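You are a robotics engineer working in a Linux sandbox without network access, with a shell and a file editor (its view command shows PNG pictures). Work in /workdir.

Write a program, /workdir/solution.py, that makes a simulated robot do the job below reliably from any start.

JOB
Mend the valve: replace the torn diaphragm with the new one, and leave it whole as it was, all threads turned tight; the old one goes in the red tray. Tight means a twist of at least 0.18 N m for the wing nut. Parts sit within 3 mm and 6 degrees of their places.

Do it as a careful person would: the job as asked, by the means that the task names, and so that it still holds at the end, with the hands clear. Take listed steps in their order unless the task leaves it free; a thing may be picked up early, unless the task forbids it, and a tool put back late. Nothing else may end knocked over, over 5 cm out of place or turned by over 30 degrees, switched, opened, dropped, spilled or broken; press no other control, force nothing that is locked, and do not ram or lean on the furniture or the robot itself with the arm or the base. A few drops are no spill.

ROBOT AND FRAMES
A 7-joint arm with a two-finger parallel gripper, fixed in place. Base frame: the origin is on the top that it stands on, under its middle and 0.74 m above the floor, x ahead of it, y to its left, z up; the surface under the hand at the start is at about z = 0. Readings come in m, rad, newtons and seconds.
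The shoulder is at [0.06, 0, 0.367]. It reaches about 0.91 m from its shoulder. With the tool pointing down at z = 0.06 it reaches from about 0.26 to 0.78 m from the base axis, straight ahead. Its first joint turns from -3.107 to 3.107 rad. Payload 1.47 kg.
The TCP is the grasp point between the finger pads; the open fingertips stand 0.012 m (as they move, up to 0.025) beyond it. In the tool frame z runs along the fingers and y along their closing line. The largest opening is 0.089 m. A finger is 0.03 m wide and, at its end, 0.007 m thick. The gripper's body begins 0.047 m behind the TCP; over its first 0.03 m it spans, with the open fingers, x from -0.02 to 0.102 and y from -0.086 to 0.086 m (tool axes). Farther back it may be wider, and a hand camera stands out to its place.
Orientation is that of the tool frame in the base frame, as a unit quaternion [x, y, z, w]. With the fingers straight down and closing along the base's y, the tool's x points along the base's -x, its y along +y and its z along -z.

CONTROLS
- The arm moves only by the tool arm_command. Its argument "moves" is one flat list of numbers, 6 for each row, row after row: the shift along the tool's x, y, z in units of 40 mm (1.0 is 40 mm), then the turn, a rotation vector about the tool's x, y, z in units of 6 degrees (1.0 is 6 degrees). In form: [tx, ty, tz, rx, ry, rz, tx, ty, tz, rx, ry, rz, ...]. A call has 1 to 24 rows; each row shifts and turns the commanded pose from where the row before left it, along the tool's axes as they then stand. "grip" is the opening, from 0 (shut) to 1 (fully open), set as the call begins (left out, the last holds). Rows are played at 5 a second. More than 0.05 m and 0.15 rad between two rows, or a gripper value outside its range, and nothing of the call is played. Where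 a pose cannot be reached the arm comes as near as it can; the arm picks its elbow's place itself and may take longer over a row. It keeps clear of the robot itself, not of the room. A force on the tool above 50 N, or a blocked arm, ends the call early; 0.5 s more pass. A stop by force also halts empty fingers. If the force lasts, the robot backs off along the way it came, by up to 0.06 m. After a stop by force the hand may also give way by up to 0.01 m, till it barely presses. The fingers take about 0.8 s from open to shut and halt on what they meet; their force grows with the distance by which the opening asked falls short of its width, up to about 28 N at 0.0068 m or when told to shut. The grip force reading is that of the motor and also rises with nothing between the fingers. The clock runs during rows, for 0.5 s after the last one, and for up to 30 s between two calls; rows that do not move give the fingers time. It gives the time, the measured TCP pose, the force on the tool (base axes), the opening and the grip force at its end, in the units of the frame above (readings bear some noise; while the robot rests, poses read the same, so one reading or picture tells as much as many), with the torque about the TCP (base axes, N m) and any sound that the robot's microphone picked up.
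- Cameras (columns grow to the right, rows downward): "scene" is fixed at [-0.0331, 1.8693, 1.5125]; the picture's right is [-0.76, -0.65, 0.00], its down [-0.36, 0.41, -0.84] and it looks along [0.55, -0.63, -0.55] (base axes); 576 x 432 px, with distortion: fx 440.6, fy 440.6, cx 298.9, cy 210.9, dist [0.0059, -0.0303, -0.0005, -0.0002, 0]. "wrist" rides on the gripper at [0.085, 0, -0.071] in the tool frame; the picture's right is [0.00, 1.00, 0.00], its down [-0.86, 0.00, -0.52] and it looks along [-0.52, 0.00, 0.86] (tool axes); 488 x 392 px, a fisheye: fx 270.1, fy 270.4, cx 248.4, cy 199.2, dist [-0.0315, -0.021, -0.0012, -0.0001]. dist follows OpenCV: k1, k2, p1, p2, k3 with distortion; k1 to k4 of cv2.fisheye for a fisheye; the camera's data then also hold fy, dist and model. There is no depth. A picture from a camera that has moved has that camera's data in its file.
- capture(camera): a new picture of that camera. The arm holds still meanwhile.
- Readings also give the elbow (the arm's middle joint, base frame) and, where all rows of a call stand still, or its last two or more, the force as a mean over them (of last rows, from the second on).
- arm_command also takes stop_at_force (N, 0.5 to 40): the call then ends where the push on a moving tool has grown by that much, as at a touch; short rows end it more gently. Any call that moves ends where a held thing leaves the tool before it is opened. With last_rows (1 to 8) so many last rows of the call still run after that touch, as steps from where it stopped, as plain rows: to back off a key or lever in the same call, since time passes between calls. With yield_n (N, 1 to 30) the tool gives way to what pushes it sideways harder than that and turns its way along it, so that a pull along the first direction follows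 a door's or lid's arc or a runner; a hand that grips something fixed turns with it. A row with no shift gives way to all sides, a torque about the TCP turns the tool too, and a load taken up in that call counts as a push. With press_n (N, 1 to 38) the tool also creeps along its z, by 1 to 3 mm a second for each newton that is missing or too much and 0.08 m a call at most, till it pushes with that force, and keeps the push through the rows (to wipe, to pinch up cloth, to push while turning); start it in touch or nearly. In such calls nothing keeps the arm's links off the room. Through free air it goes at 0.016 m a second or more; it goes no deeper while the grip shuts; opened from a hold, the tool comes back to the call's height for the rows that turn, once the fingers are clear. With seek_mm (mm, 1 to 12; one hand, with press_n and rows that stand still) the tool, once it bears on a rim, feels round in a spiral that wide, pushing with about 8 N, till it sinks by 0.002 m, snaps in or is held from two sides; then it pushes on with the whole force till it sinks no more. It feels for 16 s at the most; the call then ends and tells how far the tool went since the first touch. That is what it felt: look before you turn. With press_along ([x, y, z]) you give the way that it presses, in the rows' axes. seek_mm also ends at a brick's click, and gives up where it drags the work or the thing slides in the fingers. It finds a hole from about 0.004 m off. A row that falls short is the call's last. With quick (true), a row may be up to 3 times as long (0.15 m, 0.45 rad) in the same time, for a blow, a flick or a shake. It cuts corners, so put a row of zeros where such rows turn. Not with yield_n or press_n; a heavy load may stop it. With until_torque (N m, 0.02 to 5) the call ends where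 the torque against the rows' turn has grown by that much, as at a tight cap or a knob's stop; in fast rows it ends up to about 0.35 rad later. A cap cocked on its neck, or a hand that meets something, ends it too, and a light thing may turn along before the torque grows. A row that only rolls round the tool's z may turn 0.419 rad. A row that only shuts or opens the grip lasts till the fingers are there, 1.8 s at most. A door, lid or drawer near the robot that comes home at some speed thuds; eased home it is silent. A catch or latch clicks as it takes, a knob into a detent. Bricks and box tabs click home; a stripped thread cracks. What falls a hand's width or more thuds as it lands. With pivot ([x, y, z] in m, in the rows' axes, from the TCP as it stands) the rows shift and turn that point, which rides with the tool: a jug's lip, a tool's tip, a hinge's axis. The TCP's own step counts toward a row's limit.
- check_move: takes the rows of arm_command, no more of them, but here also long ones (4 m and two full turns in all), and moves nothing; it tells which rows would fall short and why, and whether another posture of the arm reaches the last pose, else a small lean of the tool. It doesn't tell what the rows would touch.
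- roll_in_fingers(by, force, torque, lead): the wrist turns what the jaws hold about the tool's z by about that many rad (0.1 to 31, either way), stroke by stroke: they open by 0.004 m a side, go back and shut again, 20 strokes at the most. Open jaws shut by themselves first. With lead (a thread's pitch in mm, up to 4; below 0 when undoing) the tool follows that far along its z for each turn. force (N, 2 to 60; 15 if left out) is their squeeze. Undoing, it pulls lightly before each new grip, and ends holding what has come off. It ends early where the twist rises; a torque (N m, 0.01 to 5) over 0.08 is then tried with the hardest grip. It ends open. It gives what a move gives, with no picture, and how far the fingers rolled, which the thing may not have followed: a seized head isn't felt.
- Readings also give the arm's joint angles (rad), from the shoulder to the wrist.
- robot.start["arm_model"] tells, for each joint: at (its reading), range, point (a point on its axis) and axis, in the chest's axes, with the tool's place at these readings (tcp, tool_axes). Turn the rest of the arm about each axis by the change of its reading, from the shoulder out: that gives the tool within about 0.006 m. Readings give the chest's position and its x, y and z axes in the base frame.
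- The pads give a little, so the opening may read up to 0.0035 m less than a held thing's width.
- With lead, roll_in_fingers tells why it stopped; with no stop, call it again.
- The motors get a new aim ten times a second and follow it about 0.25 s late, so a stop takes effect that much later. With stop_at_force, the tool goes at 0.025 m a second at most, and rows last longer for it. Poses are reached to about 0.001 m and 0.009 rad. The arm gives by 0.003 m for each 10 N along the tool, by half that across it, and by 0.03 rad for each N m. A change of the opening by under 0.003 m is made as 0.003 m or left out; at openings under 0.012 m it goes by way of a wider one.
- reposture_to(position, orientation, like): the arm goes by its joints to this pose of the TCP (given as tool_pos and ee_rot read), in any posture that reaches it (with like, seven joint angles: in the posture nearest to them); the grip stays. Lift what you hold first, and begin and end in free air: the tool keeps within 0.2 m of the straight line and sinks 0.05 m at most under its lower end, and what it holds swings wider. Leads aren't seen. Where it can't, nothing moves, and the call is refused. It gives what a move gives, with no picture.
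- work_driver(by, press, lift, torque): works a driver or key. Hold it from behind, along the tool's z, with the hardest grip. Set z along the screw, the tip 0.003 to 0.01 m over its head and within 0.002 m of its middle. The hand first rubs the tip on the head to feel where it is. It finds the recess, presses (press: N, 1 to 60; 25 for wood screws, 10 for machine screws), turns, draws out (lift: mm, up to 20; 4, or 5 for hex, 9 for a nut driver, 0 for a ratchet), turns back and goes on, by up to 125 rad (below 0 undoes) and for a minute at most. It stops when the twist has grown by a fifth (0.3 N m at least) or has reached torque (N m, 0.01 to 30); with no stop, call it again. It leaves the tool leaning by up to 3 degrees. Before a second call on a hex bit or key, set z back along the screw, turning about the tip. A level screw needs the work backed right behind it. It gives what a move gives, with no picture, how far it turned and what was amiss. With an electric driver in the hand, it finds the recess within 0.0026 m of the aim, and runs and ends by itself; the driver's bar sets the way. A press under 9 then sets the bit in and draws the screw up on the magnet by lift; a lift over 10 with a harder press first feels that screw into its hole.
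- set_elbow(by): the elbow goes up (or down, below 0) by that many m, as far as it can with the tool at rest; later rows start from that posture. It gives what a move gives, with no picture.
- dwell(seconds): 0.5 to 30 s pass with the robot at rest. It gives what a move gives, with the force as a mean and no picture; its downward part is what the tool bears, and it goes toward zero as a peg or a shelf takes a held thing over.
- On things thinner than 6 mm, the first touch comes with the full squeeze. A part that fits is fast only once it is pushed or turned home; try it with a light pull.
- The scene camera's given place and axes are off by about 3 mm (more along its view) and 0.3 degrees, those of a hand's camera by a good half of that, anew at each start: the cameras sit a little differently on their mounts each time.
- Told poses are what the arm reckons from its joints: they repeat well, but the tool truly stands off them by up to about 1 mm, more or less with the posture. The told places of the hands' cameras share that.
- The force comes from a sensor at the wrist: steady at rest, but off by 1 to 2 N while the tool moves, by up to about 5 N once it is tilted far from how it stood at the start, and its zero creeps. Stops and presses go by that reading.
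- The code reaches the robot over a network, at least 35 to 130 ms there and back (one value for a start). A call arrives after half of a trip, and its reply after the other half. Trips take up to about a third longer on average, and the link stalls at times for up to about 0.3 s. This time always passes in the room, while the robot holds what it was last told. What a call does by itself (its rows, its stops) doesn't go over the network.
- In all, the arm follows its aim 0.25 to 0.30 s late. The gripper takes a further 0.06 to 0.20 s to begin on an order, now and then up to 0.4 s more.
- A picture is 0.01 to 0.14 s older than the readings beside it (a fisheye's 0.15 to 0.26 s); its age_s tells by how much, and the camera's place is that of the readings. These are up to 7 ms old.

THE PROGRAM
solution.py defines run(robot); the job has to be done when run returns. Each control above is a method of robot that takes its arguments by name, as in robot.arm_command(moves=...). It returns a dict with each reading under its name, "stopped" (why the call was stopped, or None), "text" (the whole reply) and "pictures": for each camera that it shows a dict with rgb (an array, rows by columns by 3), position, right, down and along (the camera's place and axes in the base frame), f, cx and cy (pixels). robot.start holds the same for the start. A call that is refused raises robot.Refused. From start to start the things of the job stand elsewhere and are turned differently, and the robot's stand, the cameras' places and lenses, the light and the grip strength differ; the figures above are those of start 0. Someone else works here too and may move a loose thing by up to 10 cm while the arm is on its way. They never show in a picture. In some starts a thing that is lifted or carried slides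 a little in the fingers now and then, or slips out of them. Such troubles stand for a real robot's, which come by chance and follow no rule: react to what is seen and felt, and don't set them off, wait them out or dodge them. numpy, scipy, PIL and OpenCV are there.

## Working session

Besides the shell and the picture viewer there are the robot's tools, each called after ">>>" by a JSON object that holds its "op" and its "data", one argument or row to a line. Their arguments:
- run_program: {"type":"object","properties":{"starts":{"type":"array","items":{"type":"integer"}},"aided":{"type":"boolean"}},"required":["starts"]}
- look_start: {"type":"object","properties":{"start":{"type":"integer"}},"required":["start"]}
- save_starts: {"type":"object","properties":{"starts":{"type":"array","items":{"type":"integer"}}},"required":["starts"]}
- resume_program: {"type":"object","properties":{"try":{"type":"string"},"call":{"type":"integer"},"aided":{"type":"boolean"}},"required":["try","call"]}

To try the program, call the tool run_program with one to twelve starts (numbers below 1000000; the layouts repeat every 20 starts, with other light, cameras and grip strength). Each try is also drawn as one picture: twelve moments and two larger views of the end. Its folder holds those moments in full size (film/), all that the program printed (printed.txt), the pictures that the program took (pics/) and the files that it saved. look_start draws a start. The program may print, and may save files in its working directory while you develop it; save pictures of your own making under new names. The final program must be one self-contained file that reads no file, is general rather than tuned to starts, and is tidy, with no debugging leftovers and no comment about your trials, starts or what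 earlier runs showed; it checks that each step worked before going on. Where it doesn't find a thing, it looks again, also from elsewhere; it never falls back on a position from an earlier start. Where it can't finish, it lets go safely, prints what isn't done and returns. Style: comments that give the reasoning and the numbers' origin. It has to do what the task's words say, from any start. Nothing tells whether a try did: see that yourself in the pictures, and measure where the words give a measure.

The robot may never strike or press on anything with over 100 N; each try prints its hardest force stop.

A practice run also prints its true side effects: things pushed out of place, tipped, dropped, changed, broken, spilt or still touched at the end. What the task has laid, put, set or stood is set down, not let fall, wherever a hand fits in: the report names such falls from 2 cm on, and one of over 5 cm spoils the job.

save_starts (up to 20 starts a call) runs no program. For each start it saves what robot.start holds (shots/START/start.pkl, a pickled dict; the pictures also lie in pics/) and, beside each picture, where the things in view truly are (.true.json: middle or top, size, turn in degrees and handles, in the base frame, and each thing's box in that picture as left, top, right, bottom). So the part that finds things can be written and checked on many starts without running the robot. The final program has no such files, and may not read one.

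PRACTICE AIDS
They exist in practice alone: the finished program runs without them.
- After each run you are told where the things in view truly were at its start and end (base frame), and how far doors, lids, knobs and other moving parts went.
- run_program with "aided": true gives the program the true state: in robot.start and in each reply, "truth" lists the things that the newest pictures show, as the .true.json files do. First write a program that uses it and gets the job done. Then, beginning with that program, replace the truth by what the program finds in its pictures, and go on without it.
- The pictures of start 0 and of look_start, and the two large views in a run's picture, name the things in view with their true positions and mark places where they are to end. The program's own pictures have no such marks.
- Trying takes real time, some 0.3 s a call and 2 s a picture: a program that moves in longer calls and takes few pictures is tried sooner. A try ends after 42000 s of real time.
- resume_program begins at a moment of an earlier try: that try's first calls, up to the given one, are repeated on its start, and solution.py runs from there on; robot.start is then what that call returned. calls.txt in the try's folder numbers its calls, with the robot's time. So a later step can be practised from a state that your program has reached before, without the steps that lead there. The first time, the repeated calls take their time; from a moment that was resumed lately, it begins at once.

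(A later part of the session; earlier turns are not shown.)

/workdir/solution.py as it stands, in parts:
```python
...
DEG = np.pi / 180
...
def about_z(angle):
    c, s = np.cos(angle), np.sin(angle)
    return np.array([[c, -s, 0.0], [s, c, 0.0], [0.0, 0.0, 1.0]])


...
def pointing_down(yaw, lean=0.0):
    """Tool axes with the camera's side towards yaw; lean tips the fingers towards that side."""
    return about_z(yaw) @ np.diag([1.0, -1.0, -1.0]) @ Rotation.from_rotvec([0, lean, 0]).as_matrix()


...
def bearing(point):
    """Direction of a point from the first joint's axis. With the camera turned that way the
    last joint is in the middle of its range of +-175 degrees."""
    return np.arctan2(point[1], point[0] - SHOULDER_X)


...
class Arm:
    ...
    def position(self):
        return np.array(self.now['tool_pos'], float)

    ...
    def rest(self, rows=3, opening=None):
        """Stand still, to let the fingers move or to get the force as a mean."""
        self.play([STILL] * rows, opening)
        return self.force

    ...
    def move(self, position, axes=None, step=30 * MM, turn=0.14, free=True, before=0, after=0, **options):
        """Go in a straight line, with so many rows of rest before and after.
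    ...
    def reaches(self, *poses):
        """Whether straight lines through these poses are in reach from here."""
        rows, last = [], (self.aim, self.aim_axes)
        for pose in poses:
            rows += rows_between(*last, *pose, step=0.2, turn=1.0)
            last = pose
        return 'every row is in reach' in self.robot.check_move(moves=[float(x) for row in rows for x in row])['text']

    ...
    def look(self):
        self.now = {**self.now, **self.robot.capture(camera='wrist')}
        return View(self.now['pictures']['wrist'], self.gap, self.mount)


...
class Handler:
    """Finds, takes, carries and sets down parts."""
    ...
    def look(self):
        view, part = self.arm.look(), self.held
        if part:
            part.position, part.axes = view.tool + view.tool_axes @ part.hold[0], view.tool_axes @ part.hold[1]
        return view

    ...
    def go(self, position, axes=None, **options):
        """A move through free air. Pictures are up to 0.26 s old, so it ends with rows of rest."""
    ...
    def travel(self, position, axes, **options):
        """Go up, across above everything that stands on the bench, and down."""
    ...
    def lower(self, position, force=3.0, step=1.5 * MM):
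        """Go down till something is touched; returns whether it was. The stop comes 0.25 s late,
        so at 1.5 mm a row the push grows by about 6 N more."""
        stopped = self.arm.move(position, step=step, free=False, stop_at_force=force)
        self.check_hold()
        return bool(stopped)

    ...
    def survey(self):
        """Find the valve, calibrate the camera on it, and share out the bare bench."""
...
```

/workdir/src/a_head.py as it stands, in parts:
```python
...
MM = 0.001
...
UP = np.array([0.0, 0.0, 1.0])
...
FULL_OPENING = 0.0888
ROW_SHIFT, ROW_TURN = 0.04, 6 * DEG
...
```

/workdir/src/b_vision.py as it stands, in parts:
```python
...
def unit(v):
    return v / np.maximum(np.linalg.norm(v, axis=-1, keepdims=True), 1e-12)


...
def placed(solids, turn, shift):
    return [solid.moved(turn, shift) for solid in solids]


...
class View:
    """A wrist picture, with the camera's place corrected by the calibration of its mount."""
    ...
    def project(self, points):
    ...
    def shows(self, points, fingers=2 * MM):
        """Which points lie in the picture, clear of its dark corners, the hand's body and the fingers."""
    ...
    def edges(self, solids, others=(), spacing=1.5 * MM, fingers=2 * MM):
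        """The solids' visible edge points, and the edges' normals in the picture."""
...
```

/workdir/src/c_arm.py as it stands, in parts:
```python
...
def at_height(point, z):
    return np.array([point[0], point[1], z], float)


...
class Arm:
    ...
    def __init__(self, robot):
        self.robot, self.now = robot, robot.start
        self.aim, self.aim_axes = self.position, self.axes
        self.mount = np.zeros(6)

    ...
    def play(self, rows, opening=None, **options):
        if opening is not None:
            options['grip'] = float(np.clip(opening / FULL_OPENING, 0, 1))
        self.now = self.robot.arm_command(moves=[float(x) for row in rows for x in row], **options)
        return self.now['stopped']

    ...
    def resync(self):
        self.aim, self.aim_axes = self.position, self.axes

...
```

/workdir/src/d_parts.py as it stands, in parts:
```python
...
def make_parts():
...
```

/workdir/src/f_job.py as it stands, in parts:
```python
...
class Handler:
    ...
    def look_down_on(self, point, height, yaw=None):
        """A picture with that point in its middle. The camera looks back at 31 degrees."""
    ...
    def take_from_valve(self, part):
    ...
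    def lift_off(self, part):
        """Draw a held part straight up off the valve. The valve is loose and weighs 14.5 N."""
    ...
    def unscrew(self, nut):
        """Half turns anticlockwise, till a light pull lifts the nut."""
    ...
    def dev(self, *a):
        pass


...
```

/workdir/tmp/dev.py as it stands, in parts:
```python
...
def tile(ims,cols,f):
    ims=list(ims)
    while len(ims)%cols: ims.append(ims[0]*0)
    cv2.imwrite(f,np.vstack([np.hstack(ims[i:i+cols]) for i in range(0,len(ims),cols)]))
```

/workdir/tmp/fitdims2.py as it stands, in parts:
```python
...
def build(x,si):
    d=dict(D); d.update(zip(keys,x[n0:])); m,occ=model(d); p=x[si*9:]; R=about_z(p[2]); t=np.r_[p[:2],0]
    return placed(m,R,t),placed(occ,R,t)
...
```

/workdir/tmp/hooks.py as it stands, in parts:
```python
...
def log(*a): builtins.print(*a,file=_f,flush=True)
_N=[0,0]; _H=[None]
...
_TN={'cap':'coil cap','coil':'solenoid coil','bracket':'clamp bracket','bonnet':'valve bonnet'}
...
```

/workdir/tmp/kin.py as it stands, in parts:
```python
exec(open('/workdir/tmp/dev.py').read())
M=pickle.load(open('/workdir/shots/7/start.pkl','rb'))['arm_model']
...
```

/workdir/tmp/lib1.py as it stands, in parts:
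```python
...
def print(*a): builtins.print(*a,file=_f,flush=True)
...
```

```bash
cd /workdir/runs && for s in 0 13; do echo "=== $s"; grep -v -e stroke -e pull -e tighten 018_start$s/log.txt | grep -e true-est -e '!' | cut -c1-200 | sed -e 's/| p .* gap/gap/' ; done
```

```text
=== 0
   ! 39.6 None ['pop']
  44.8 c30 cap: over spot gap 24.0 p10 true-est [-0.92  0.43  0.34] tilt 0 yaw 0
   part p11 cap True [0.41 0.38] 0.0 merit 0.75 true-est [-1.11  0.42  0.25] tilt 0 yaw 0
  68.6 c48 coil: over spot gap 33.9 p13 true-est [-0.13  0.99  0.46] tilt 0 yaw 90
   part p14 coil True [0.81 0.29] -1.5 merit 0.71 true-est [-0.96  0.54  0.75] tilt 0 yaw 91
 244.5 c129 first wing nut: over spot gap 11.7 p16 true-est [-0.05  0.9   0.37] tilt 0 yaw -1
   part p17 first wing nut True [0.38 0.07] -1.3 merit 0.64 true-est [-0.37  0.59 -0.39] tilt 0 yaw 0
 422.1 c212 second wing nut: over spot gap 11.7 p19 true-est [-0.23  1.34 -0.15] tilt 0 yaw -1
   part p20 second wing nut True [ 0.18 -0.02] -1.0 merit 0.59 true-est [-0.03  0.19 -0.39] tilt 0 yaw 0
 450.9 c231 bracket: over spot gap 33.9 p22 true-est [-0.81  0.15 -2.11] tilt 0 yaw 0
   part p23 bracket True [ 0.2  -0.12] 0.0 merit 0.88 true-est [-1.06 -0.63  0.15] tilt 0 yaw 0
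 478.2 c250 bonnet: over spot gap 14.7 p25 true-est [ 0.07  0.38 -0.34] tilt 0 yaw -0
   part p26 bonnet True [ 0.27 -0.56] 0.0 merit 0.66 true-est [-1.16  0.39  0.  ] tilt 0 yaw -0
 506.4 c270 plunger: over spot gap 8.1 p28 true-est [-0.06  0.12  0.25] tilt 0 yaw -0
   part p29 plunger True [-0.42  1.18] 0.0 merit 0.76 true-est [-0.35 -0.79  0.  ] tilt 0 yaw 0
 536.3 c291 torn diaphragm: over spot gap 8.1 p32 true-est [ 0.95  0.62 -0.5 ] tilt 0 yaw 0
   part p33 torn diaphragm True [-0.22 -1.32] 0.0 merit 0.45 true-est [0.83 3.18 0.  ] tilt 0 yaw -1
   part p34 new diaphragm True [0.28 0.14] 0.0 merit 0.59 true-est [-1.41 -0.55  0.  ] tilt 0 yaw -180
 551.4 c304 new diaphragm: at grip gap 34.5 p35 true-est [-27.41 -14.55   0.  ] tilt 0 yaw 178
   part p36 new diaphragm False [0. 0.] 0.0 merit 0.00 true-est [-27.41 -14.55   0.  ] tilt 0 yaw 178
   part p38 new diaphragm True [ 0.25 -0.21] 0.0 merit 0.56 true-est [-1.63  0.62  0.  ] tilt 0 yaw 178
 566.1 c318 new diaphragm: at grip gap 33.9 p39 true-est [-1.63  0.62  0.  ] tilt 0 yaw 178
 574.8 c324 new diaphragm: aligned [0.05 0.12 8.1 ] gap 8.1 p41 true-est [-1.52 -0.33 -0.01] tilt 1 yaw -180
 597.8 c330 new diaphragm: left gap 33.9 p42 true-est [-0.79  0.44  0.  ] tilt 0 yaw 111
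   part p43 plunger True [ 0.38 -0.65] 0.0 merit 0.71 true-est [-0.73 -0.14  0.  ] tilt 0 yaw 0
 606.6 c337 plunger: at grip gap 31.2 p44 true-est [-0.73 -0.14  0.  ] tilt 0 yaw 0
 620.4 c348 plunger: aligned [-0.21  0.48 10.9 ] gap 8.1 p46 true-est [-0.83  0.69  0.03] tilt 0 yaw -0
 644.4 c354 plunger: left gap 31.5 p47 true-est [ 0.32 -0.05  0.  ] tilt 0 yaw 5
   part p48 bonnet True [-0.69  0.69] 0.0 merit 0.71 true-est [-0.47 -0.3   0.  ] tilt 0 yaw -0
 651.6 c360 bonnet: at grip gap 37.5 p49 true-est [-0.47 -0.3   0.  ] tilt 0 yaw -0
 658.4 c366 bonnet: aligned [-0.19  0.18 43.7 ] gap 14.7 p51 true-est [-0.04  1.    0.43] tilt 0 yaw -0
 669.8 c372 bonnet: left gap 38.1 p52 true-est [ 0.1  -0.02  0.  ] tilt 0 yaw -0
   part p53 bracket True [-0.4  -0.47] 0.0 merit 0.92 true-est [-0.65 -0.16  0.15] tilt 0 yaw 0
 675.6 c378 bracket: at grip gap 54.0 p54 true-est [-0.65 -0.16  0.15] tilt 0 yaw 0
 687.6 c388 bracket: aligned [ 0.1   0.28 47.5 ] gap 33.9 p56 true-est [-0.59 -0.08  0.51] tilt 0 yaw -0
 699.6 c394 bracket: left gap 54.3 p57 true-est [-0.04  1.    0.15] tilt 0 yaw -0
   part p58 second wing nut True [0.56 0.98] 1.2 merit 0.71 true-est [-0.59 -0.78 -0.39] tilt 0 yaw -1
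 709.1 c402 second wing nut: at grip gap 35.7 p59 true-est [-0.59 -0.78 -0.39] tilt 0 yaw -1
 721.6 c412 second wing nut: aligned [-0.29  0.01 12.6 ] gap 12.3 p61 true-est [-0.8   0.8  -0.04] tilt 0 yaw -1
   ! 729.9 stopped in row 2: it sank and bears again, or is held from two sides; the commanded pose is now the measured one []
   ! 877.3 stopped in row 17: the torque grew by the amount asked; the commanded pose is now the measured one []
 899.2 c491 second wing nut: left gap 36.0 p62 true-est [-0.85 -0.13 -0.39] tilt 0 yaw -176
   part p63 first wing nut True [0.23 0.61] 0.6 merit 0.71 true-est [-0.59 -0.02 -0.39] tilt 0 yaw -0
 910.4 c498 first wing nut: at grip gap 36.0 p64 true-est [-0.59 -0.02 -0.39] tilt 0 yaw -0
 919.2 c505 first wing nut: aligned [ 0.01  0.28 13.4 ] gap 12.3 p66 true-est [-0.84  0.11 -0.85] tilt 0 yaw -0
   ! 1074.6 stopped in row 19: the torque grew by the amount asked; the commanded pose is now the measured one []
1093.5 c582 first wing nut: left gap 36.0 p67 true-est [-0.83  0.35 -0.39] tilt 0 yaw -176
   part p68 coil True [0.15 0.09] -1.3 merit 0.68 true-est [-1.19  0.53  0.75] tilt 0 yaw 92
1104.0 c590 coil: at grip gap 54.0 p69 true-est [-1.19  0.53  0.75] tilt 0 yaw 92
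1111.8 c597 coil: aligned [ 0.19 -0.17 41.3 ] gap 33.9 p71 true-est [-1.27 -0.26  0.74] tilt 1 yaw 93
1122.9 c603 coil: left gap 54.0 p72 true-est [-0.1   0.44  0.75] tilt 0 yaw 93
   part p73 cap True [-0.3   0.24] 0.0 merit 0.71 true-est [-0.8   0.17  0.25] tilt 0 yaw 0
1128.7 c609 cap: at grip gap 45.9 p74 true-est [-0.8   0.17  0.25] tilt 0 yaw 0
1138.3 c618 cap: aligned [ 0.23 -0.14 10.2 ] gap 24.0 p76 true-est [-0.88  0.37  0.09] tilt 0 yaw -0
   ! 1146.9 stopped in row 2: it sank and bears again, or is held from two sides; the commanded pose is now the measured one ['snap']
1150.7 c624 cap: left gap 45.9 p77 true-est [0.31 1.16 0.25] tilt 0 yaw -0
=== 13
   ! 44.9 None ['pop']
  52.2 c31 cap: over spot gap 23.9 p10 true-est [0.73 0.83 0.54] tilt 0 yaw 0
   part p11 cap True [ 0.3  -0.27] 0.0 merit 0.71 true-est [0.08 0.68 0.25] tilt 0 yaw 0
  81.2 c49 coil: over spot gap 33.8 p13 true-est [0.21 0.91 0.87] tilt 0 yaw 90
   part p14 coil True [ 0.28 -1.11] -2.1 merit 0.81 true-est [0.36 1.63 0.75] tilt 0 yaw 92
 258.3 c129 first wing nut: over spot gap 11.8 p16 true-est [ 0.61  1.07 -0.85] tilt 0 yaw -1
   part p17 first wing nut True [0.59 0.3 ] -0.7 merit 0.69 true-est [-0.18 -0.16 -0.39] tilt 0 yaw -0
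 442.2 c217 second wing nut: over spot gap 11.8 p19 true-est [-0.42 -0.48  0.09] tilt 0 yaw -0
   part p20 second wing nut True [-0.15  0.13] -0.9 merit 0.66 true-est [ 0.38 -0.35 -0.39] tilt 0 yaw 1
 474.2 c240 bracket: over spot gap 33.8 p22 true-est [ 0.25  0.55 -0.48] tilt 0 yaw 0
   part p23 bracket True [0.   0.01] -0.1 merit 0.90 true-est [1.   0.62 0.15] tilt 0 yaw 0
 503.1 c258 bonnet: over spot gap 14.8 p25 true-est [0.57 0.38 0.7 ] tilt 0 yaw -0
   part p26 bonnet True [ 0.05 -0.66] 0.0 merit 0.72 true-est [0.72 0.71 0.  ] tilt 0 yaw -0
 530.3 c276 plunger: over spot gap 8.0 p28 true-est [0.91 0.34 0.03] tilt 0 yaw 0
   part p29 plunger True [ 0.04 -0.29] 0.0 merit 0.80 true-est [1.03 0.43 0.  ] tilt 0 yaw 0
 560.3 c297 torn diaphragm: over spot gap 8.0 p32 true-est [ 0.51 -0.23  0.29] tilt 1 yaw 1
   part p33 torn diaphragm True [0.18 0.89] 0.0 merit 0.58 true-est [ 0.27 -0.22  0.  ] tilt 0 yaw 0
   part p34 new diaphragm True [-1.06 -1.63] 0.0 merit 0.41 true-est [ 0.93 -0.72  0.  ] tilt 0 yaw -148
 574.1 c309 new diaphragm: at grip gap 33.8 p35 true-est [ 0.93 -0.72  0.  ] tilt 0 yaw -148
 587.2 c320 new diaphragm: aligned [1.29 0.41 8.  ] gap 8.4 p37 true-est [ 1.64  0.85 -0.11] tilt 0 yaw -146
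 593.7 c325 new diaphragm: left gap 34.6 p38 true-est [ 0.93 -0.12  0.  ] tilt 0 yaw -27
   part p39 plunger True [ 0.05 -0.79] 0.0 merit 0.76 true-est [0.99 1.22 0.  ] tilt 0 yaw 0
 604.0 c332 plunger: at grip gap 31.2 p40 true-est [0.99 1.22 0.  ] tilt 0 yaw 0
 617.2 c342 plunger: aligned [ 0.02 -0.44 11.2 ] gap 8.0 p42 true-est [ 0.62 -0.86 -0.25] tilt 1 yaw 1
 623.7 c347 plunger: left gap 31.5 p43 true-est [ 1.75 -0.44  0.  ] tilt 0 yaw 1
   part p44 bonnet True [-0.31 -0.04] 0.0 merit 0.73 true-est [1.03 0.76 0.  ] tilt 0 yaw -0
 631.9 c353 bonnet: at grip gap 37.6 p45 true-est [1.03 0.76 0.  ] tilt 0 yaw -0
 644.8 c364 bonnet: aligned [ 0.16 -0.82 43.6 ] gap 14.8 p47 true-est [ 0.4  -0.27 -0.39] tilt 0 yaw -0
 656.4 c370 bonnet: left gap 38.0 p48 true-est [ 0.92 -0.93  0.  ] tilt 0 yaw -0
   part p49 bracket True [ 0.06 -0.28] 0.0 merit 0.85 true-est [0.93 0.91 0.15] tilt 0 yaw 0
 664.4 c376 bracket: at grip gap 54.0 p50 true-est [0.93 0.91 0.15] tilt 0 yaw 0
 676.7 c387 bracket: aligned [ 0.41  0.08 47.3 ] gap 33.8 p52 true-est [0.27 0.26 0.8 ] tilt 0 yaw 0
 688.9 c393 bracket: left gap 54.3 p53 true-est [0.97 0.05 0.15] tilt 0 yaw 0
   part p54 second wing nut True [ 0.17 -0.19] 0.0 merit 0.59 true-est [ 0.21 -0.16 -0.39] tilt 0 yaw 1
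 697.5 c400 second wing nut: at grip gap 35.7 p55 true-est [ 0.21 -0.16 -0.39] tilt 0 yaw 1
 711.2 c411 second wing nut: aligned [ 0.5   0.17 13.  ] gap 12.5 p57 true-est [-0.32 -0.09 -0.46] tilt 0 yaw -0
   ! 866.4 stopped in row 8: the torque grew by the amount asked; the commanded pose is now the measured one []
 888.8 c492 second wing nut: left gap 36.1 p58 true-est [ 0.45  0.97 -0.39] tilt 0 yaw -176
   part p59 first wing nut True [0.   0.03] -0.2 merit 0.62 true-est [-0.19 -0.18 -0.39] tilt 0 yaw 0
 899.3 c501 first wing nut: at grip gap 36.1 p60 true-est [-0.19 -0.18 -0.39] tilt 0 yaw 0
 908.9 c508 first wing nut: aligned [ 0.24  0.15 12.4 ] gap 12.5 p62 true-est [-0.21 -0.36  0.17] tilt 0 yaw -0
   ! 1064.1 stopped in row 6: the torque grew by the amount asked; the commanded pose is now the measured one []
1084.2 c584 first wing nut: left gap 36.1 p63 true-est [ 0.84  0.61 -0.39] tilt 0 yaw -176
   part p64 coil True [-0.39  1.02] -1.8 merit 0.85 true-est [0.87 0.5  0.75] tilt 0 yaw 94
1093.5 c592 coil: at grip gap 54.0 p65 true-est [0.87 0.5  0.75] tilt 0 yaw 94
1106.4 c602 coil: aligned [ 0.15 -0.34 41.  ] gap 33.8 p67 true-est [-0.04  0.16  0.85] tilt 0 yaw 94
1117.7 c608 coil: left gap 54.0 p68 true-est [ 0.31 -0.79  0.75] tilt 0 yaw 95
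   part p69 cap True [-0.03  0.04] 0.0 merit 0.70 true-est [0.11 0.64 0.25] tilt 0 yaw 0
1125.6 c614 cap: at grip gap 46.0 p70 true-est [0.11 0.64 0.25] tilt 0 yaw 0
1139.6 c625 cap: aligned [-0.16  0.52 10.1 ] gap 23.9 p72 true-est [ 0.61  0.1  -0.1 ] tilt 0 yaw 0
   ! 1148.4 stopped in row 2: it sank and bears again, or is held from two sides; the commanded pose is now the measured one []
1152.4 c631 cap: left gap 46.0 p73 true-est [ 1.43 -1.5   1.25] tilt 0 yaw 1
   ! 1159.4 None ['snap']
```

View /workdir/runs/018_start7/film.png

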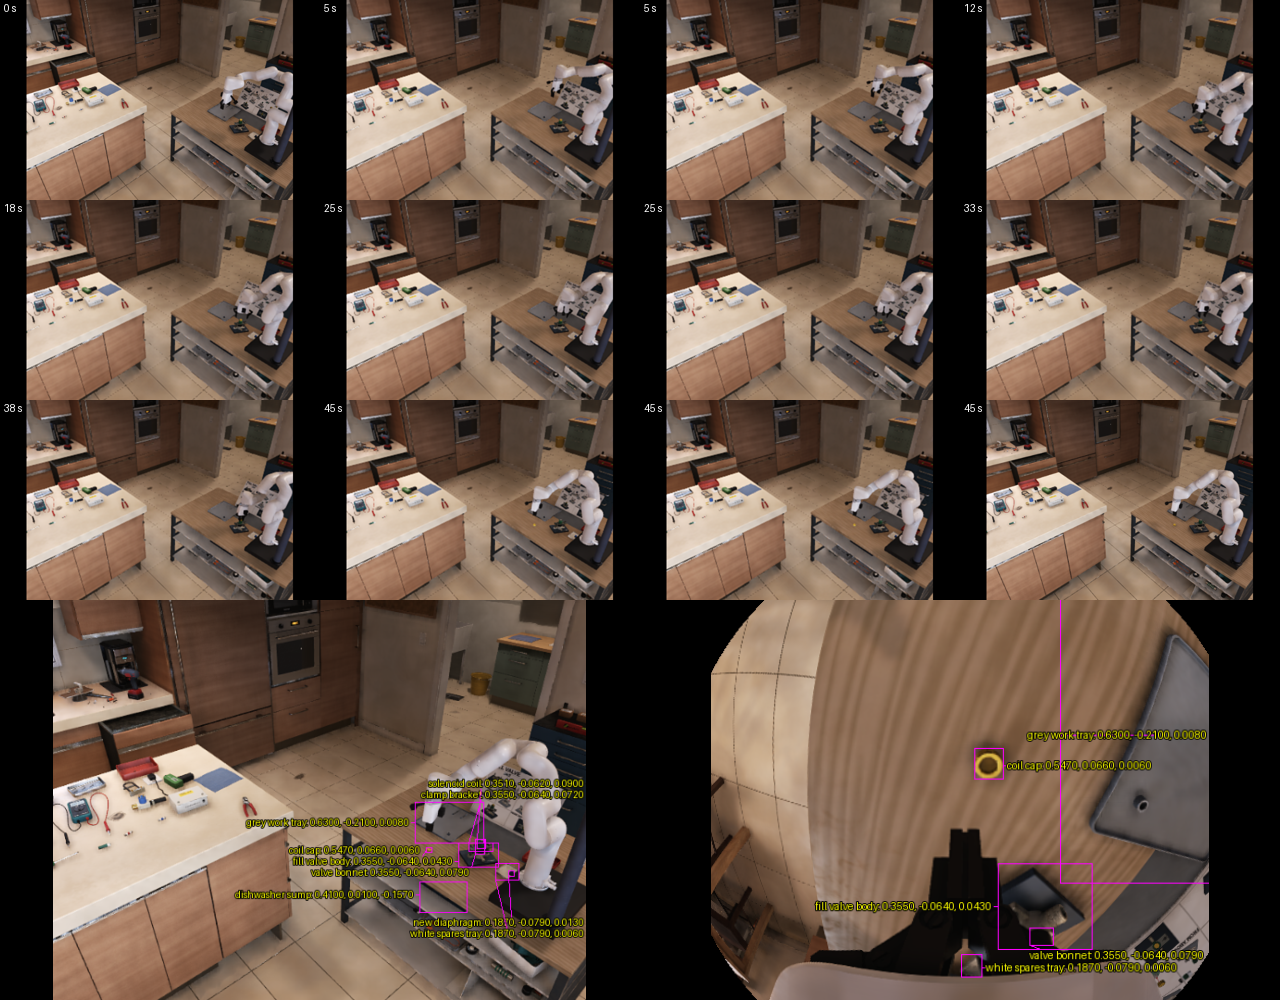

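```bash
cd /workdir
ls runs/018_start7/film; ls tmp; cat tmp/dev.py
```

```text
00_0s.png
01_5s.png
02_5s.png
03_12s.png
04_18s.png
05_25s.png
06_25s.png
07_33s.png
08_38s.png
09_45s.png
10_45s.png
11_45s.png
a.png
b.png
c.png
chk.py
col.py
dev.py
devlog.py
fitdims.py
fitdims2.py
hooks.py
kin.py
lib0.py
lib1.py
m.py
mont.py
o.png
ov.py
s0.png
s1.png
t1.py
t2.py
w0.png
w1.png
z.py
import pickle,glob,sys
exec(''.join(open(f).read() for f in sorted(glob.glob('/workdir/src/*.py'))))
np.set_printoptions(precision=3,suppress=True,linewidth=200)
from scipy.optimize import least_squares
def draw(v,pts,sc=3,crop=None,col=(0,255,0),im=None):
    if im is None: im=cv2.resize(v.picture['rgb'][:,:,::-1].copy(),None,fx=sc,fy=sc,interpolation=cv2.INTER_CUBIC)
    for u in v.project(pts):
        cv2.circle(im,tuple(np.round((u+0.5)*sc-0.5).astype(int)),1,col,-1)
    return im
def tile(ims,cols,f):
    ims=list(ims)
    while len(ims)%cols: ims.append(ims[0]*0)
    cv2.imwrite(f,np.vstack([np.hstack(ims[i:i+cols]) for i in range(0,len(ims),cols)]))
```

```bash
cd /workdir && python3 -c "
from PIL import Image
ims=[Image.open(f'runs/018_start{s}/film.png').crop((700,600,1220,1000)) for s in (1,2,4)]
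o=Image.new('RGB',(1560,400))
for i,m in enumerate(ims): o.paste(m,(520*i,0))
o.save('tmp/a.png')"; cat shots/7/pics/*wrist*.true.json 2>/dev/null | head -50; ls shots/7 shots/7/pics
```

```text
{"time_s": 0.0, "things": [{"name": "fill valve body", "centre": [0.355, -0.064, 0.043], "size": [0.15, 0.11, 0.085], "yaw": -121.0, "tilt": 0, "foot_top_z": [0.0, 0.085], "box": [63, -15, 208, 124]}, {"name": "new diaphragm", "centre": [0.187, -0.079, 0.013], "size": [0.026, 0.026, 0.018], "yaw": 175.0, "tilt": 0, "foot_top_z": [0.004, 0.022], "box": [113, -55, 144, -32]}, {"name": "valve bonnet", "centre": [0.355, -0.064, 0.079], "size": [0.042, 0.042, 0.068], "yaw": -121.0, "tilt": 0, "foot_top_z": [0.045, 0.113], "box": [108, 33, 142, 73]}, {"name": "clamp bracket", "centre": [0.355, -0.064, 0.072], "size": [0.11, 0.034, 0.006], "yaw": -121.0, "tilt": 0, "foot_top_z": [0.069, 0.075], "box": [64, 10, 169, 101]}, {"name": "solenoid coil", "centre": [0.351, -0.062, 0.09], "size": [0.034, 0.044, 0.03], "yaw": -121.0, "tilt": 0, "foot_top_z": [0.075, 0.105], "box": [86, 28, 132, 76]}, {"name": "wing nut", "centre": [0.377, -0.027, 0.083], "size": [0.028, 0.012, 0.016], "yaw": -121.0, "tilt": 0, "foot_top_z": [0.075, 0.091], "box": [124, 60, 152, 79]}, {"name": "wing nut", "centre": [0.333, -0.101, 0.083], "size": [0.028, 0.012, 0.016], "yaw": -121.0, "tilt": 0, "foot_top_z": [0.075, 0.091], "box": [68, 34, 96, 56]}, {"name": "coil cap", "centre": [0.355, -0.064, 0.112], "size": [0.024, 0.024, 0.012], "yaw": -121.0, "tilt": 0, "foot_top_z": [0.106, 0.118], "box": [81, 42, 113, 73]}, {"name": "scrap", "top": [0.14, -0.265, 0.004], "size": [0.134, 0.114], "yaw": 180.0}, {"name": "white spares tray", "centre": [0.187, -0.079, 0.006], "size": [0.11, 0.1, 0.012], "yaw": 175.0, "tilt":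 0, "foot_top_z": [0.0, 0.012], "box": [64, -78, 182, 11]}, {"name": "grey work tray", "centre": [0.63, -0.21, 0.008], "size": [0.24, 0.3, 0.015], "yaw": 180.0, "tilt": 0, "foot_top_z": [0.0, 0.015], "box": [22, 155, 172, 274]}]}shots/7:
pics
start.pkl

shots/7/pics:
000_scene.json
000_scene.png
000_scene.true.json
000_wrist.json
000_wrist.png
000_wrist.true.json
```

View /workdir/tmp/a.png

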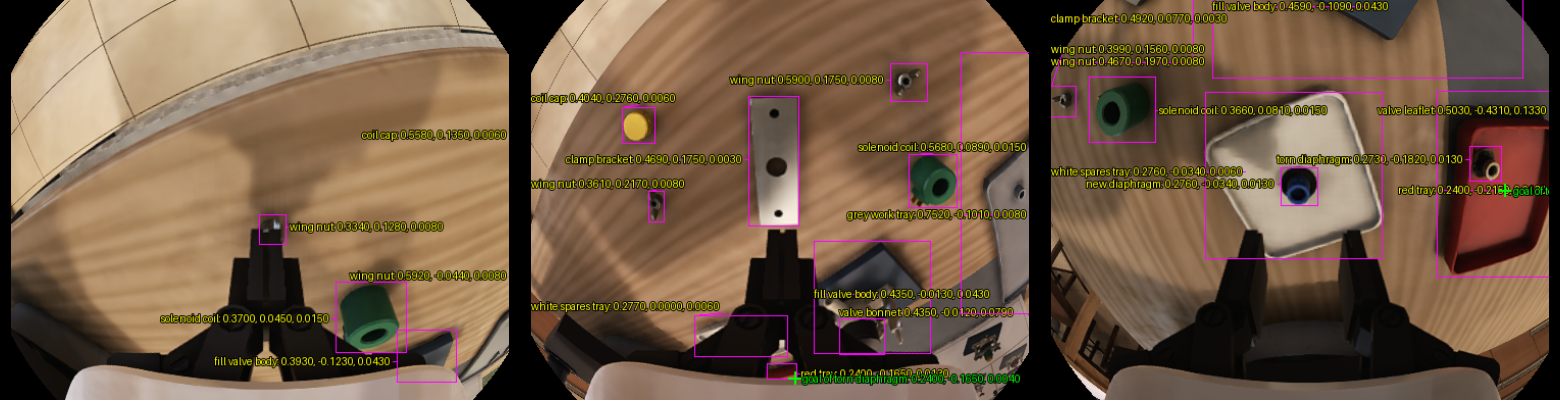

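```bash
cd /workdir && cat > tmp/crops.py <<'E'
exec(open('/workdir/tmp/dev.py').read())
name=sys.argv[1]; runs=sys.argv[2].split(','); half=float(sys.argv[3]); n=int(sys.argv[4]); overlay=len(sys.argv)>5
c=[]
for r in runs:
    for f in sorted(glob.glob(f'/workdir/runs/{r}/p*.pkl')):
        d=pickle.load(open(f,'rb')); v=View(d['pic'],d['gap'],d['mount'])
        for k,p in d['parts'].items():
            if name in k and p['position'] is not None and p['where'] in('bench','valve'):
                P=make_parts()[k]; m=p['position']+UP*P.height/2
                if p['where']=='valve' and 'nut' not in k and k not in('coil',): continue
                if v.shows(np.array([m]),6*MM)[0]: c.append((np.linalg.norm(m-v.eye),v,m,placed(P.solids,p['axes'],p['position']),f))
c.sort(key=lambda x:x[0]); ims=[]
for dist,v,m,shape,f in c[::max(1,min(len(c)//n,2))][:n]:
    u=v.project(m); r=half*MM/dist*270; S=300
    M=np.array([[S/2/r,0,S/2-u[0]*S/2/r],[0,S/2/r,S/2-u[1]*S/2/r]])
    im=cv2.warpAffine((255*(v.picture['rgb'][:,:,::-1]/255.)**0.7).astype(np.uint8),M,(S,S),flags=cv2.INTER_CUBIC)
    if overlay:
        for q in v.project(v.edges(shape,spacing=MM)[0]): cv2.circle(im,tuple(np.round(M@[*q,1]).astype(int)),1,(0,255,0),-1)
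    cv2.putText(im,f[-16:-4],(2,12),0,.4,(255,255,255)); ims.append(im)
tile(ims,5,'/workdir/tmp/a.png')
E
python3 tmp/crops.py nut 018_start0,018_start13,018_start2,018_start4 22 15; cp tmp/a.png tmp/b.png; python3 tmp/crops.py coil 018_start0,018_start13,018_start2,018_start4 36 15
```

```text
(no output)
```

View /workdir/tmp/b.png

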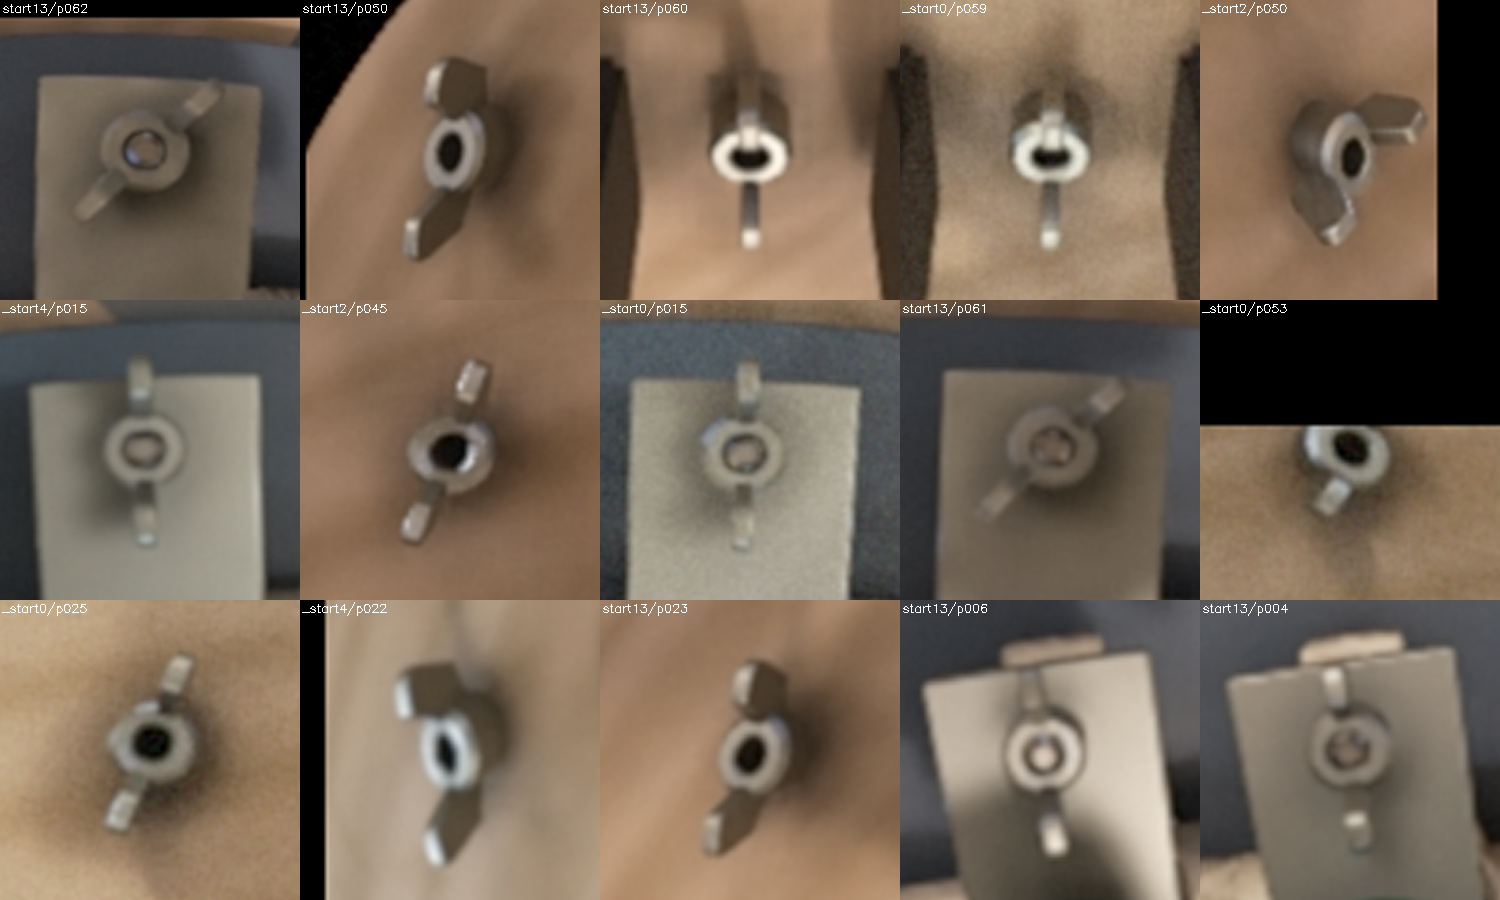

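View /workdir/tmp/a.png

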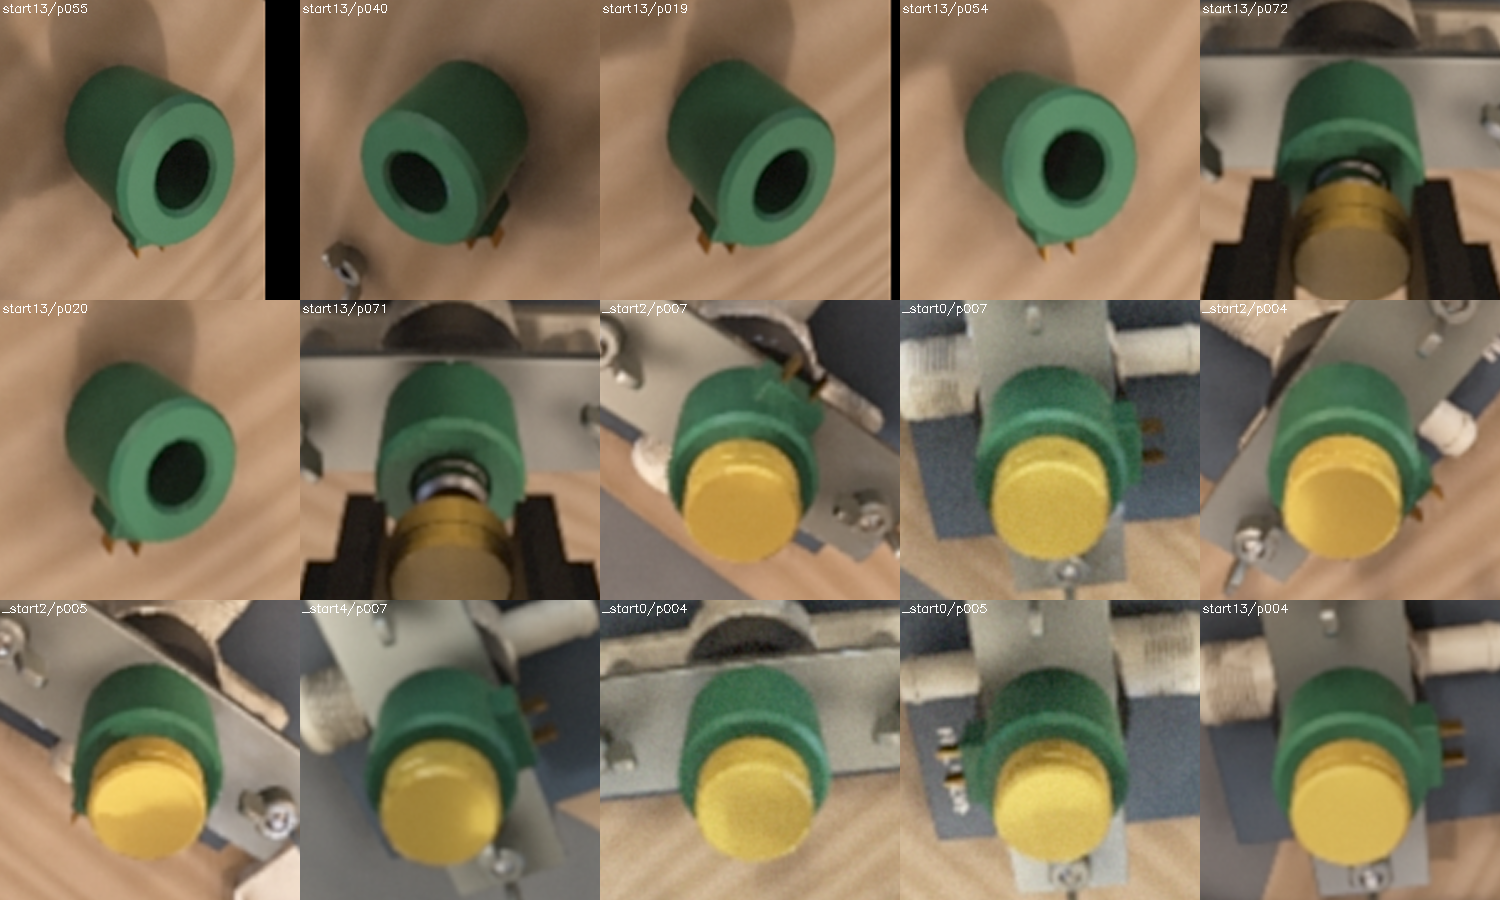

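```bash
cd /workdir && cat > build.sh <<'E'
#!/bin/bash
cd /workdir
if [ "$1" = final ]; then cat src/*.py > solution.py; else cat src/*.py tmp/hooks.py $@ > solution.py; fi
python3 -c "import ast;ast.parse(open('solution.py').read())"
E
cat > tmp/x_lean.py <<'E'
def _run(robot):
    job=Handler(robot); job.survey(); arm=job.arm; sc=job.scene
    spot=sc.parts['bracket'].spot; log('valve',sc.position,'spot',spot, {n:p.spot for n,p in sc.parts.items()})
    spot=np.array([0.56,0.12,0]); yaw=bearing(spot)+35*DEG
    for gap in (24*MM,):
      for lean in (0,-10,-20,-28,-33,-38,15,30,45,55,62,68):
        axes=pointing_down(yaw,lean*DEG)
        low=max(0,15*MM*abs(np.sin(lean*DEG)))
        tcp=spot+UP*low-25*MM*axes[:,2]
        ok=arm.reaches((tcp+0.04*UP,axes),(tcp,axes))
        log('lean',lean,ok)
        try:
            job.travel(tcp+0.035*UP,axes,opening=gap)
        except Trouble as e: log(e); continue
        f0=arm.rest(4).copy(); m0=np.array(arm.now['moment'])
        t=job.lower(tcp-0.012*UP,3.0,1.0*MM)
        arm.move(arm.aim-1.0*MM*UP,free=False); f=arm.rest(4)-f0; m=np.array(arm.now['moment'])-m0
        log(lean,t,'dz',(arm.position[2]-tcp[2])*1000,'tcp z',arm.position[2]*1000,'F',f,'lever',np.cross(f,m)/(f@f)@about_z(yaw)*1000,'q',np.array(arm.now['joint_angles']) if 'joint_angles' in arm.now else list(arm.now))
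        job.look()
        job.go(arm.position+0.04*UP)
E
./build.sh tmp/x_lean.py; python3 - <<'E'
import pickle
d=pickle.load(open('/workdir/runs/018_start13/p010.pkl','rb')); print(d['valve']); print([(t['name'],t.get('centre')) for t in d['truth']])
E
```

```text
(array([ 0.53136559, -0.24931951,  0.        ]), array([[-0.90567695,  0.42396846,  0.        ],
       [-0.42396846, -0.90567695,  0.        ],
       [ 0.        ,  0.        ,  1.        ]]))
[('fill valve body', [0.532, -0.25, 0.043]), ('new diaphragm', [0.323, -0.145, 0.013]), ('valve bonnet', [0.532, -0.25, 0.079]), ('clamp bracket', [0.532, -0.25, 0.072]), ('solenoid coil', [0.53, -0.245, 0.09]), ('wing nut', [0.571, -0.231, 0.083]), ('wing nut', [0.493, -0.268, 0.083]), ('coil cap', [0.416, 0.048, 0.018]), ('scrap', None), ('white spares tray', [0.323, -0.145, 0.006]), ('dishwasher sump', [0.56, -0.04, -0.157]), ('purple harness lead', [0.457, 0.051, -0.328]), ('orange harness lead', [0.457, 0.123, -0.328]), ('first lead tray', [0.485, 0.015, -0.329]), ('teal t-shirt', [0.091, -0.011, -0.15]), ('red tray', [0.29, -0.315, 0.013])]
```

>>> {"op": "run_program", "data": {
  "starts": [13]
}}

```text
start 13: the program ran to its end; ended at 242 s after 143 calls; force stops 0; side effects: none; picture: runs/019_start13/film.png
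truly, at the start (base frame, m): fill valve body middle [0.532, -0.25, 0.043], turned -155.0 degrees; new diaphragm middle [0.323, -0.145, 0.013], turned -148.0 degrees; valve bonnet middle [0.532, -0.25, 0.079], turned -155.0 degrees; clamp bracket middle [0.532, -0.25, 0.072], turned -155.0 degrees; solenoid coil middle [0.53, -0.245, 0.09], turned -155.0 degrees; wing nut middle [0.571, -0.231, 0.083], turned -155.0 degrees; wing nut middle [0.493, -0.268, 0.083], turned -155.0 degrees; coil cap middle [0.532, -0.25, 0.112], turned -155.0 degrees; scrap top [0.29, -0.315, 0.004], turned 180.0 degrees; white spares tray middle [0.323, -0.145, 0.006], turned -148.0 degrees
truly, at the end (base frame, m): fill valve body middle [0.532, -0.25, 0.043], turned -155.0 degrees; valve bonnet middle [0.532, -0.25, 0.079], turned -155.0 degrees; clamp bracket middle [0.532, -0.25, 0.072], turned -155.0 degrees; solenoid coil middle [0.53, -0.245, 0.09], turned -155.0 degrees; scrap top [0.29, -0.315, 0.004], turned 180.0 degrees; dishwasher sump middle [0.56, -0.04, -0.157], turned 0.0 degrees; white spares tray middle [0.323, -0.145, 0.006], turned -148.0 degrees; orange harness plug middle [0.553, 0.104, -0.325], turned -8.0 degrees; orange harness plug middle [0.553, 0.142, -0.325], turned 2.0 degrees; orange harness lead middle [0.457, 0.123, -0.328]; purple harness lead middle [0.457, 0.051, -0.328]; yellow tea towel middle [0.876, 0.016, -0.163], its own corners [[0.842, -0.108, -0.18], [0.977, -0.031, -0.18], [0.889, 0.135, -0.18], [0.778, 0.086, -0.18]], 25% lying open; first lead tray middle [0.485, 0.015, -0.329], turned 0.0 degrees; grey towel dish middle [0.875, 0.017, -0.155], turned 27.0 degrees; black harness plug middle [0.686, 0.117, -0.325], turned -7.0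 degrees; black harness plug middle [0.685, 0.079, -0.325], turned -6.0 degrees
```

```bash
cd /workdir && cut -c1-260 runs/019_start13/log.txt
```

```text
valve [ 0.53 -0.25  0.  ] spot [ 0.5  -0.06  0.  ] {'cap': array([0.42, 0.05, 0.  ]), 'coil': array([0.58, 0.04, 0.  ]), 'first wing nut': array([ 0.38, -0.02,  0.  ]), 'second wing nut': array([0.49, 0.06, 0.  ]), 'bracket': array([ 0.5 , -0.06,  0.  ]), 'bon
lean 0 True
0 True dz -0.20000000000000226 tcp z 24.8 F [-1.1 -0.4  2.9] lever [  4.81 -16.09   4.81] q ['stopped', 'text', 'time_s', 'tool_pos', 'ee_rot', 'force', 'mean force', 'moment', 'finger_gap', 'grip_force', 'joint angles', 'elbow', "joints allow a turn about the
lean -10 True
-10 True dz -0.12491649030916055 tcp z 27.099999999999998 F [-1.  -0.2  2.1] lever [-23.18   5.71 -10.64] q ['stopped', 'text', 'time_s', 'tool_pos', 'ee_rot', 'force', 'mean force', 'moment', 'finger_gap', 'grip_force', 'joint angles', 'elbow', "joints allow 
lean -20 True
-20 True dz 0.17738233046725796 tcp z 28.8 F [-1.1 -0.3  2.5] lever [-8.52  1.83 -3.71] q ['stopped', 'text', 'time_s', 'tool_pos', 'ee_rot', 'force', 'mean force', 'moment', 'finger_gap', 'grip_force', 'joint angles', 'elbow', "joints allow a turn about the t
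lean -28 True
-28 True dz -0.11576326326153547 tcp z 29.0 F [0.2 0.5 3.6] lever [ 1.76  2.57 -0.38] q ['stopped', 'text', 'time_s', 'tool_pos', 'ee_rot', 'force', 'mean force', 'moment', 'finger_gap', 'grip_force', 'joint angles', 'elbow', "joints allow a turn about the too
lean -33 True
-33 True dz -0.03634972386101082 tcp z 29.1 F [-0.1 -0.4  3.2] lever [ 3.73 18.69  1.54] q ['stopped', 'text', 'time_s', 'tool_pos', 'ee_rot', 'force', 'mean force', 'moment', 'finger_gap', 'grip_force', 'joint angles', 'elbow', "joints allow a turn about the 
lean -38 True
-38 True dz -0.03519097005292779 tcp z 28.9 F [-0.9 -0.2  3.3] lever [ -8.66 -11.42  -0.09] q ['stopped', 'text', 'time_s', 'tool_pos', 'ee_rot', 'force', 'mean force', 'moment', 'finger_gap', 'grip_force', 'joint angles', 'elbow', "joints allow a turn about t
lean 15 True
15 True dz -0.2304313337645192 tcp z 27.799999999999997 F [-0.5 -0.4  2.8] lever [-15.19  24.11  -4.36] q ['stopped', 'text', 'time_s', 'tool_pos', 'ee_rot', 'force', 'mean force', 'moment', 'finger_gap', 'grip_force', 'joint angles', 'elbow', "joints allow a 
lean 30 True
30 True dz -0.4506350946109697 tcp z 28.7 F [ 0.7 -1.1  2.2] lever [11.91 10.54  7.95] q ['stopped', 'text', 'time_s', 'tool_pos', 'ee_rot', 'force', 'mean force', 'moment', 'finger_gap', 'grip_force', 'joint angles', 'elbow', "joints allow a turn about the to
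lean 45 True
45 True dz -0.4842712474618996 tcp z 27.799999999999997 F [-0.1 -0.5  2.3] lever [11.39 19.22  4.32] q ['stopped', 'text', 'time_s', 'tool_pos', 'ee_rot', 'force', 'mean force', 'moment', 'finger_gap', 'grip_force', 'joint angles', 'elbow', "joints allow a tur
lean 55 True
55 True dz -0.22669157311102847 tcp z 26.4 F [-0.1 -0.5  2.9] lever [-1.94 17.69  1.27] q ['stopped', 'text', 'time_s', 'tool_pos', 'ee_rot', 'force', 'mean force', 'moment', 'finger_gap', 'grip_force', 'joint angles', 'elbow', "joints allow a turn about the t
lean 62 True
62 True dz -0.28100296253117524 tcp z 24.7 F [-0.3 -0.5  2.2] lever [51.1   8.09 13.71] q ['stopped', 'text', 'time_s', 'tool_pos', 'ee_rot', 'force', 'mean force', 'moment', 'finger_gap', 'grip_force', 'joint angles', 'elbow', "joints allow a turn about the t
lean 68 True
68 True dz -0.3729226538996058 tcp z 22.9 F [-0.2 -0.4  2.5] lever [23.2   0.45  4.03] q ['stopped', 'text', 'time_s', 'tool_pos', 'ee_rot', 'force', 'mean force', 'moment', 'finger_gap', 'grip_force', 'joint angles', 'elbow', "joints allow a turn about the to
END
```

```bash
cd /workdir
cat > tmp/x_drop.py <<'E'
def _run(robot):
    job=Handler(robot); job.survey(); arm=job.arm; sc=job.scene
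    rng=np.random.default_rng(int(abs(sc.position[0])*1e5))
    pickle.dump(dict(bare=sc.bare),open('bare.pk','wb'))
    for name in ['cap', 'coil', 'first wing nut', 'second wing nut', 'bracket', 'bonnet', 'plunger','torn diaphragm']:
        part=sc.parts[name]
        try:
            job.take_from_valve(part)
            if 'nut' in name: job.unscrew(part)
            job.lift_off(part)
        except Trouble as e:
            log('TROUBLE',e); arm.rest(4,0.06); part.where='lost'; job.go(at_height(arm.position,0.2)); continue
        job.go(at_height(arm.aim,max(arm.aim[2],sc.top+6*MM+part.grip)))
        spot=part.spot if part.spot is not None else sc.position+[-0.1,-0.1,0]
        way=at_height(spot-arm.aim,0); d=rng.uniform(0.0,0.13)
        job.go(arm.aim+unit(way)*d*0.5,step=20*MM)
        n=max(1,int(d*0.5/0.02)); 
        row=[*(arm.aim_axes.T@unit(way)*0.02/ROW_SHIFT),0,0,0]
        if n>1: arm.play([row]*(n-1))
        arm.play([row]*3,part.width+8*MM); arm.resync(); part.where='lost'
        here=at_height(arm.position,0); part.position=here
        arm.rest(8)
        job.go(at_height(arm.aim,0.2),opening=FULL_OPENING)
        for roll in (0,100,-100):
            job.look_down_on(here,0.19,bearing(here)+roll*DEG)
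        nm=_TN.get(part.name,'wing nut' if 'nut' in part.name else part.name)
        for t in arm.now['truth']:
            if nm in t['name']:
                log('DROP p%d'%_N[0],name,'at',(here-sc.position)@sc.axes*1000,'->',(np.array(t['centre'])-sc.position)@sc.axes*1000,'moved %.0f'%(np.linalg.norm((t['centre']-here)[:2])*1000),'tilt',t['tilt'],t['size'],t['foot_top_z'])
E
./build.sh tmp/x_drop.py
```

```text
(no output)
```

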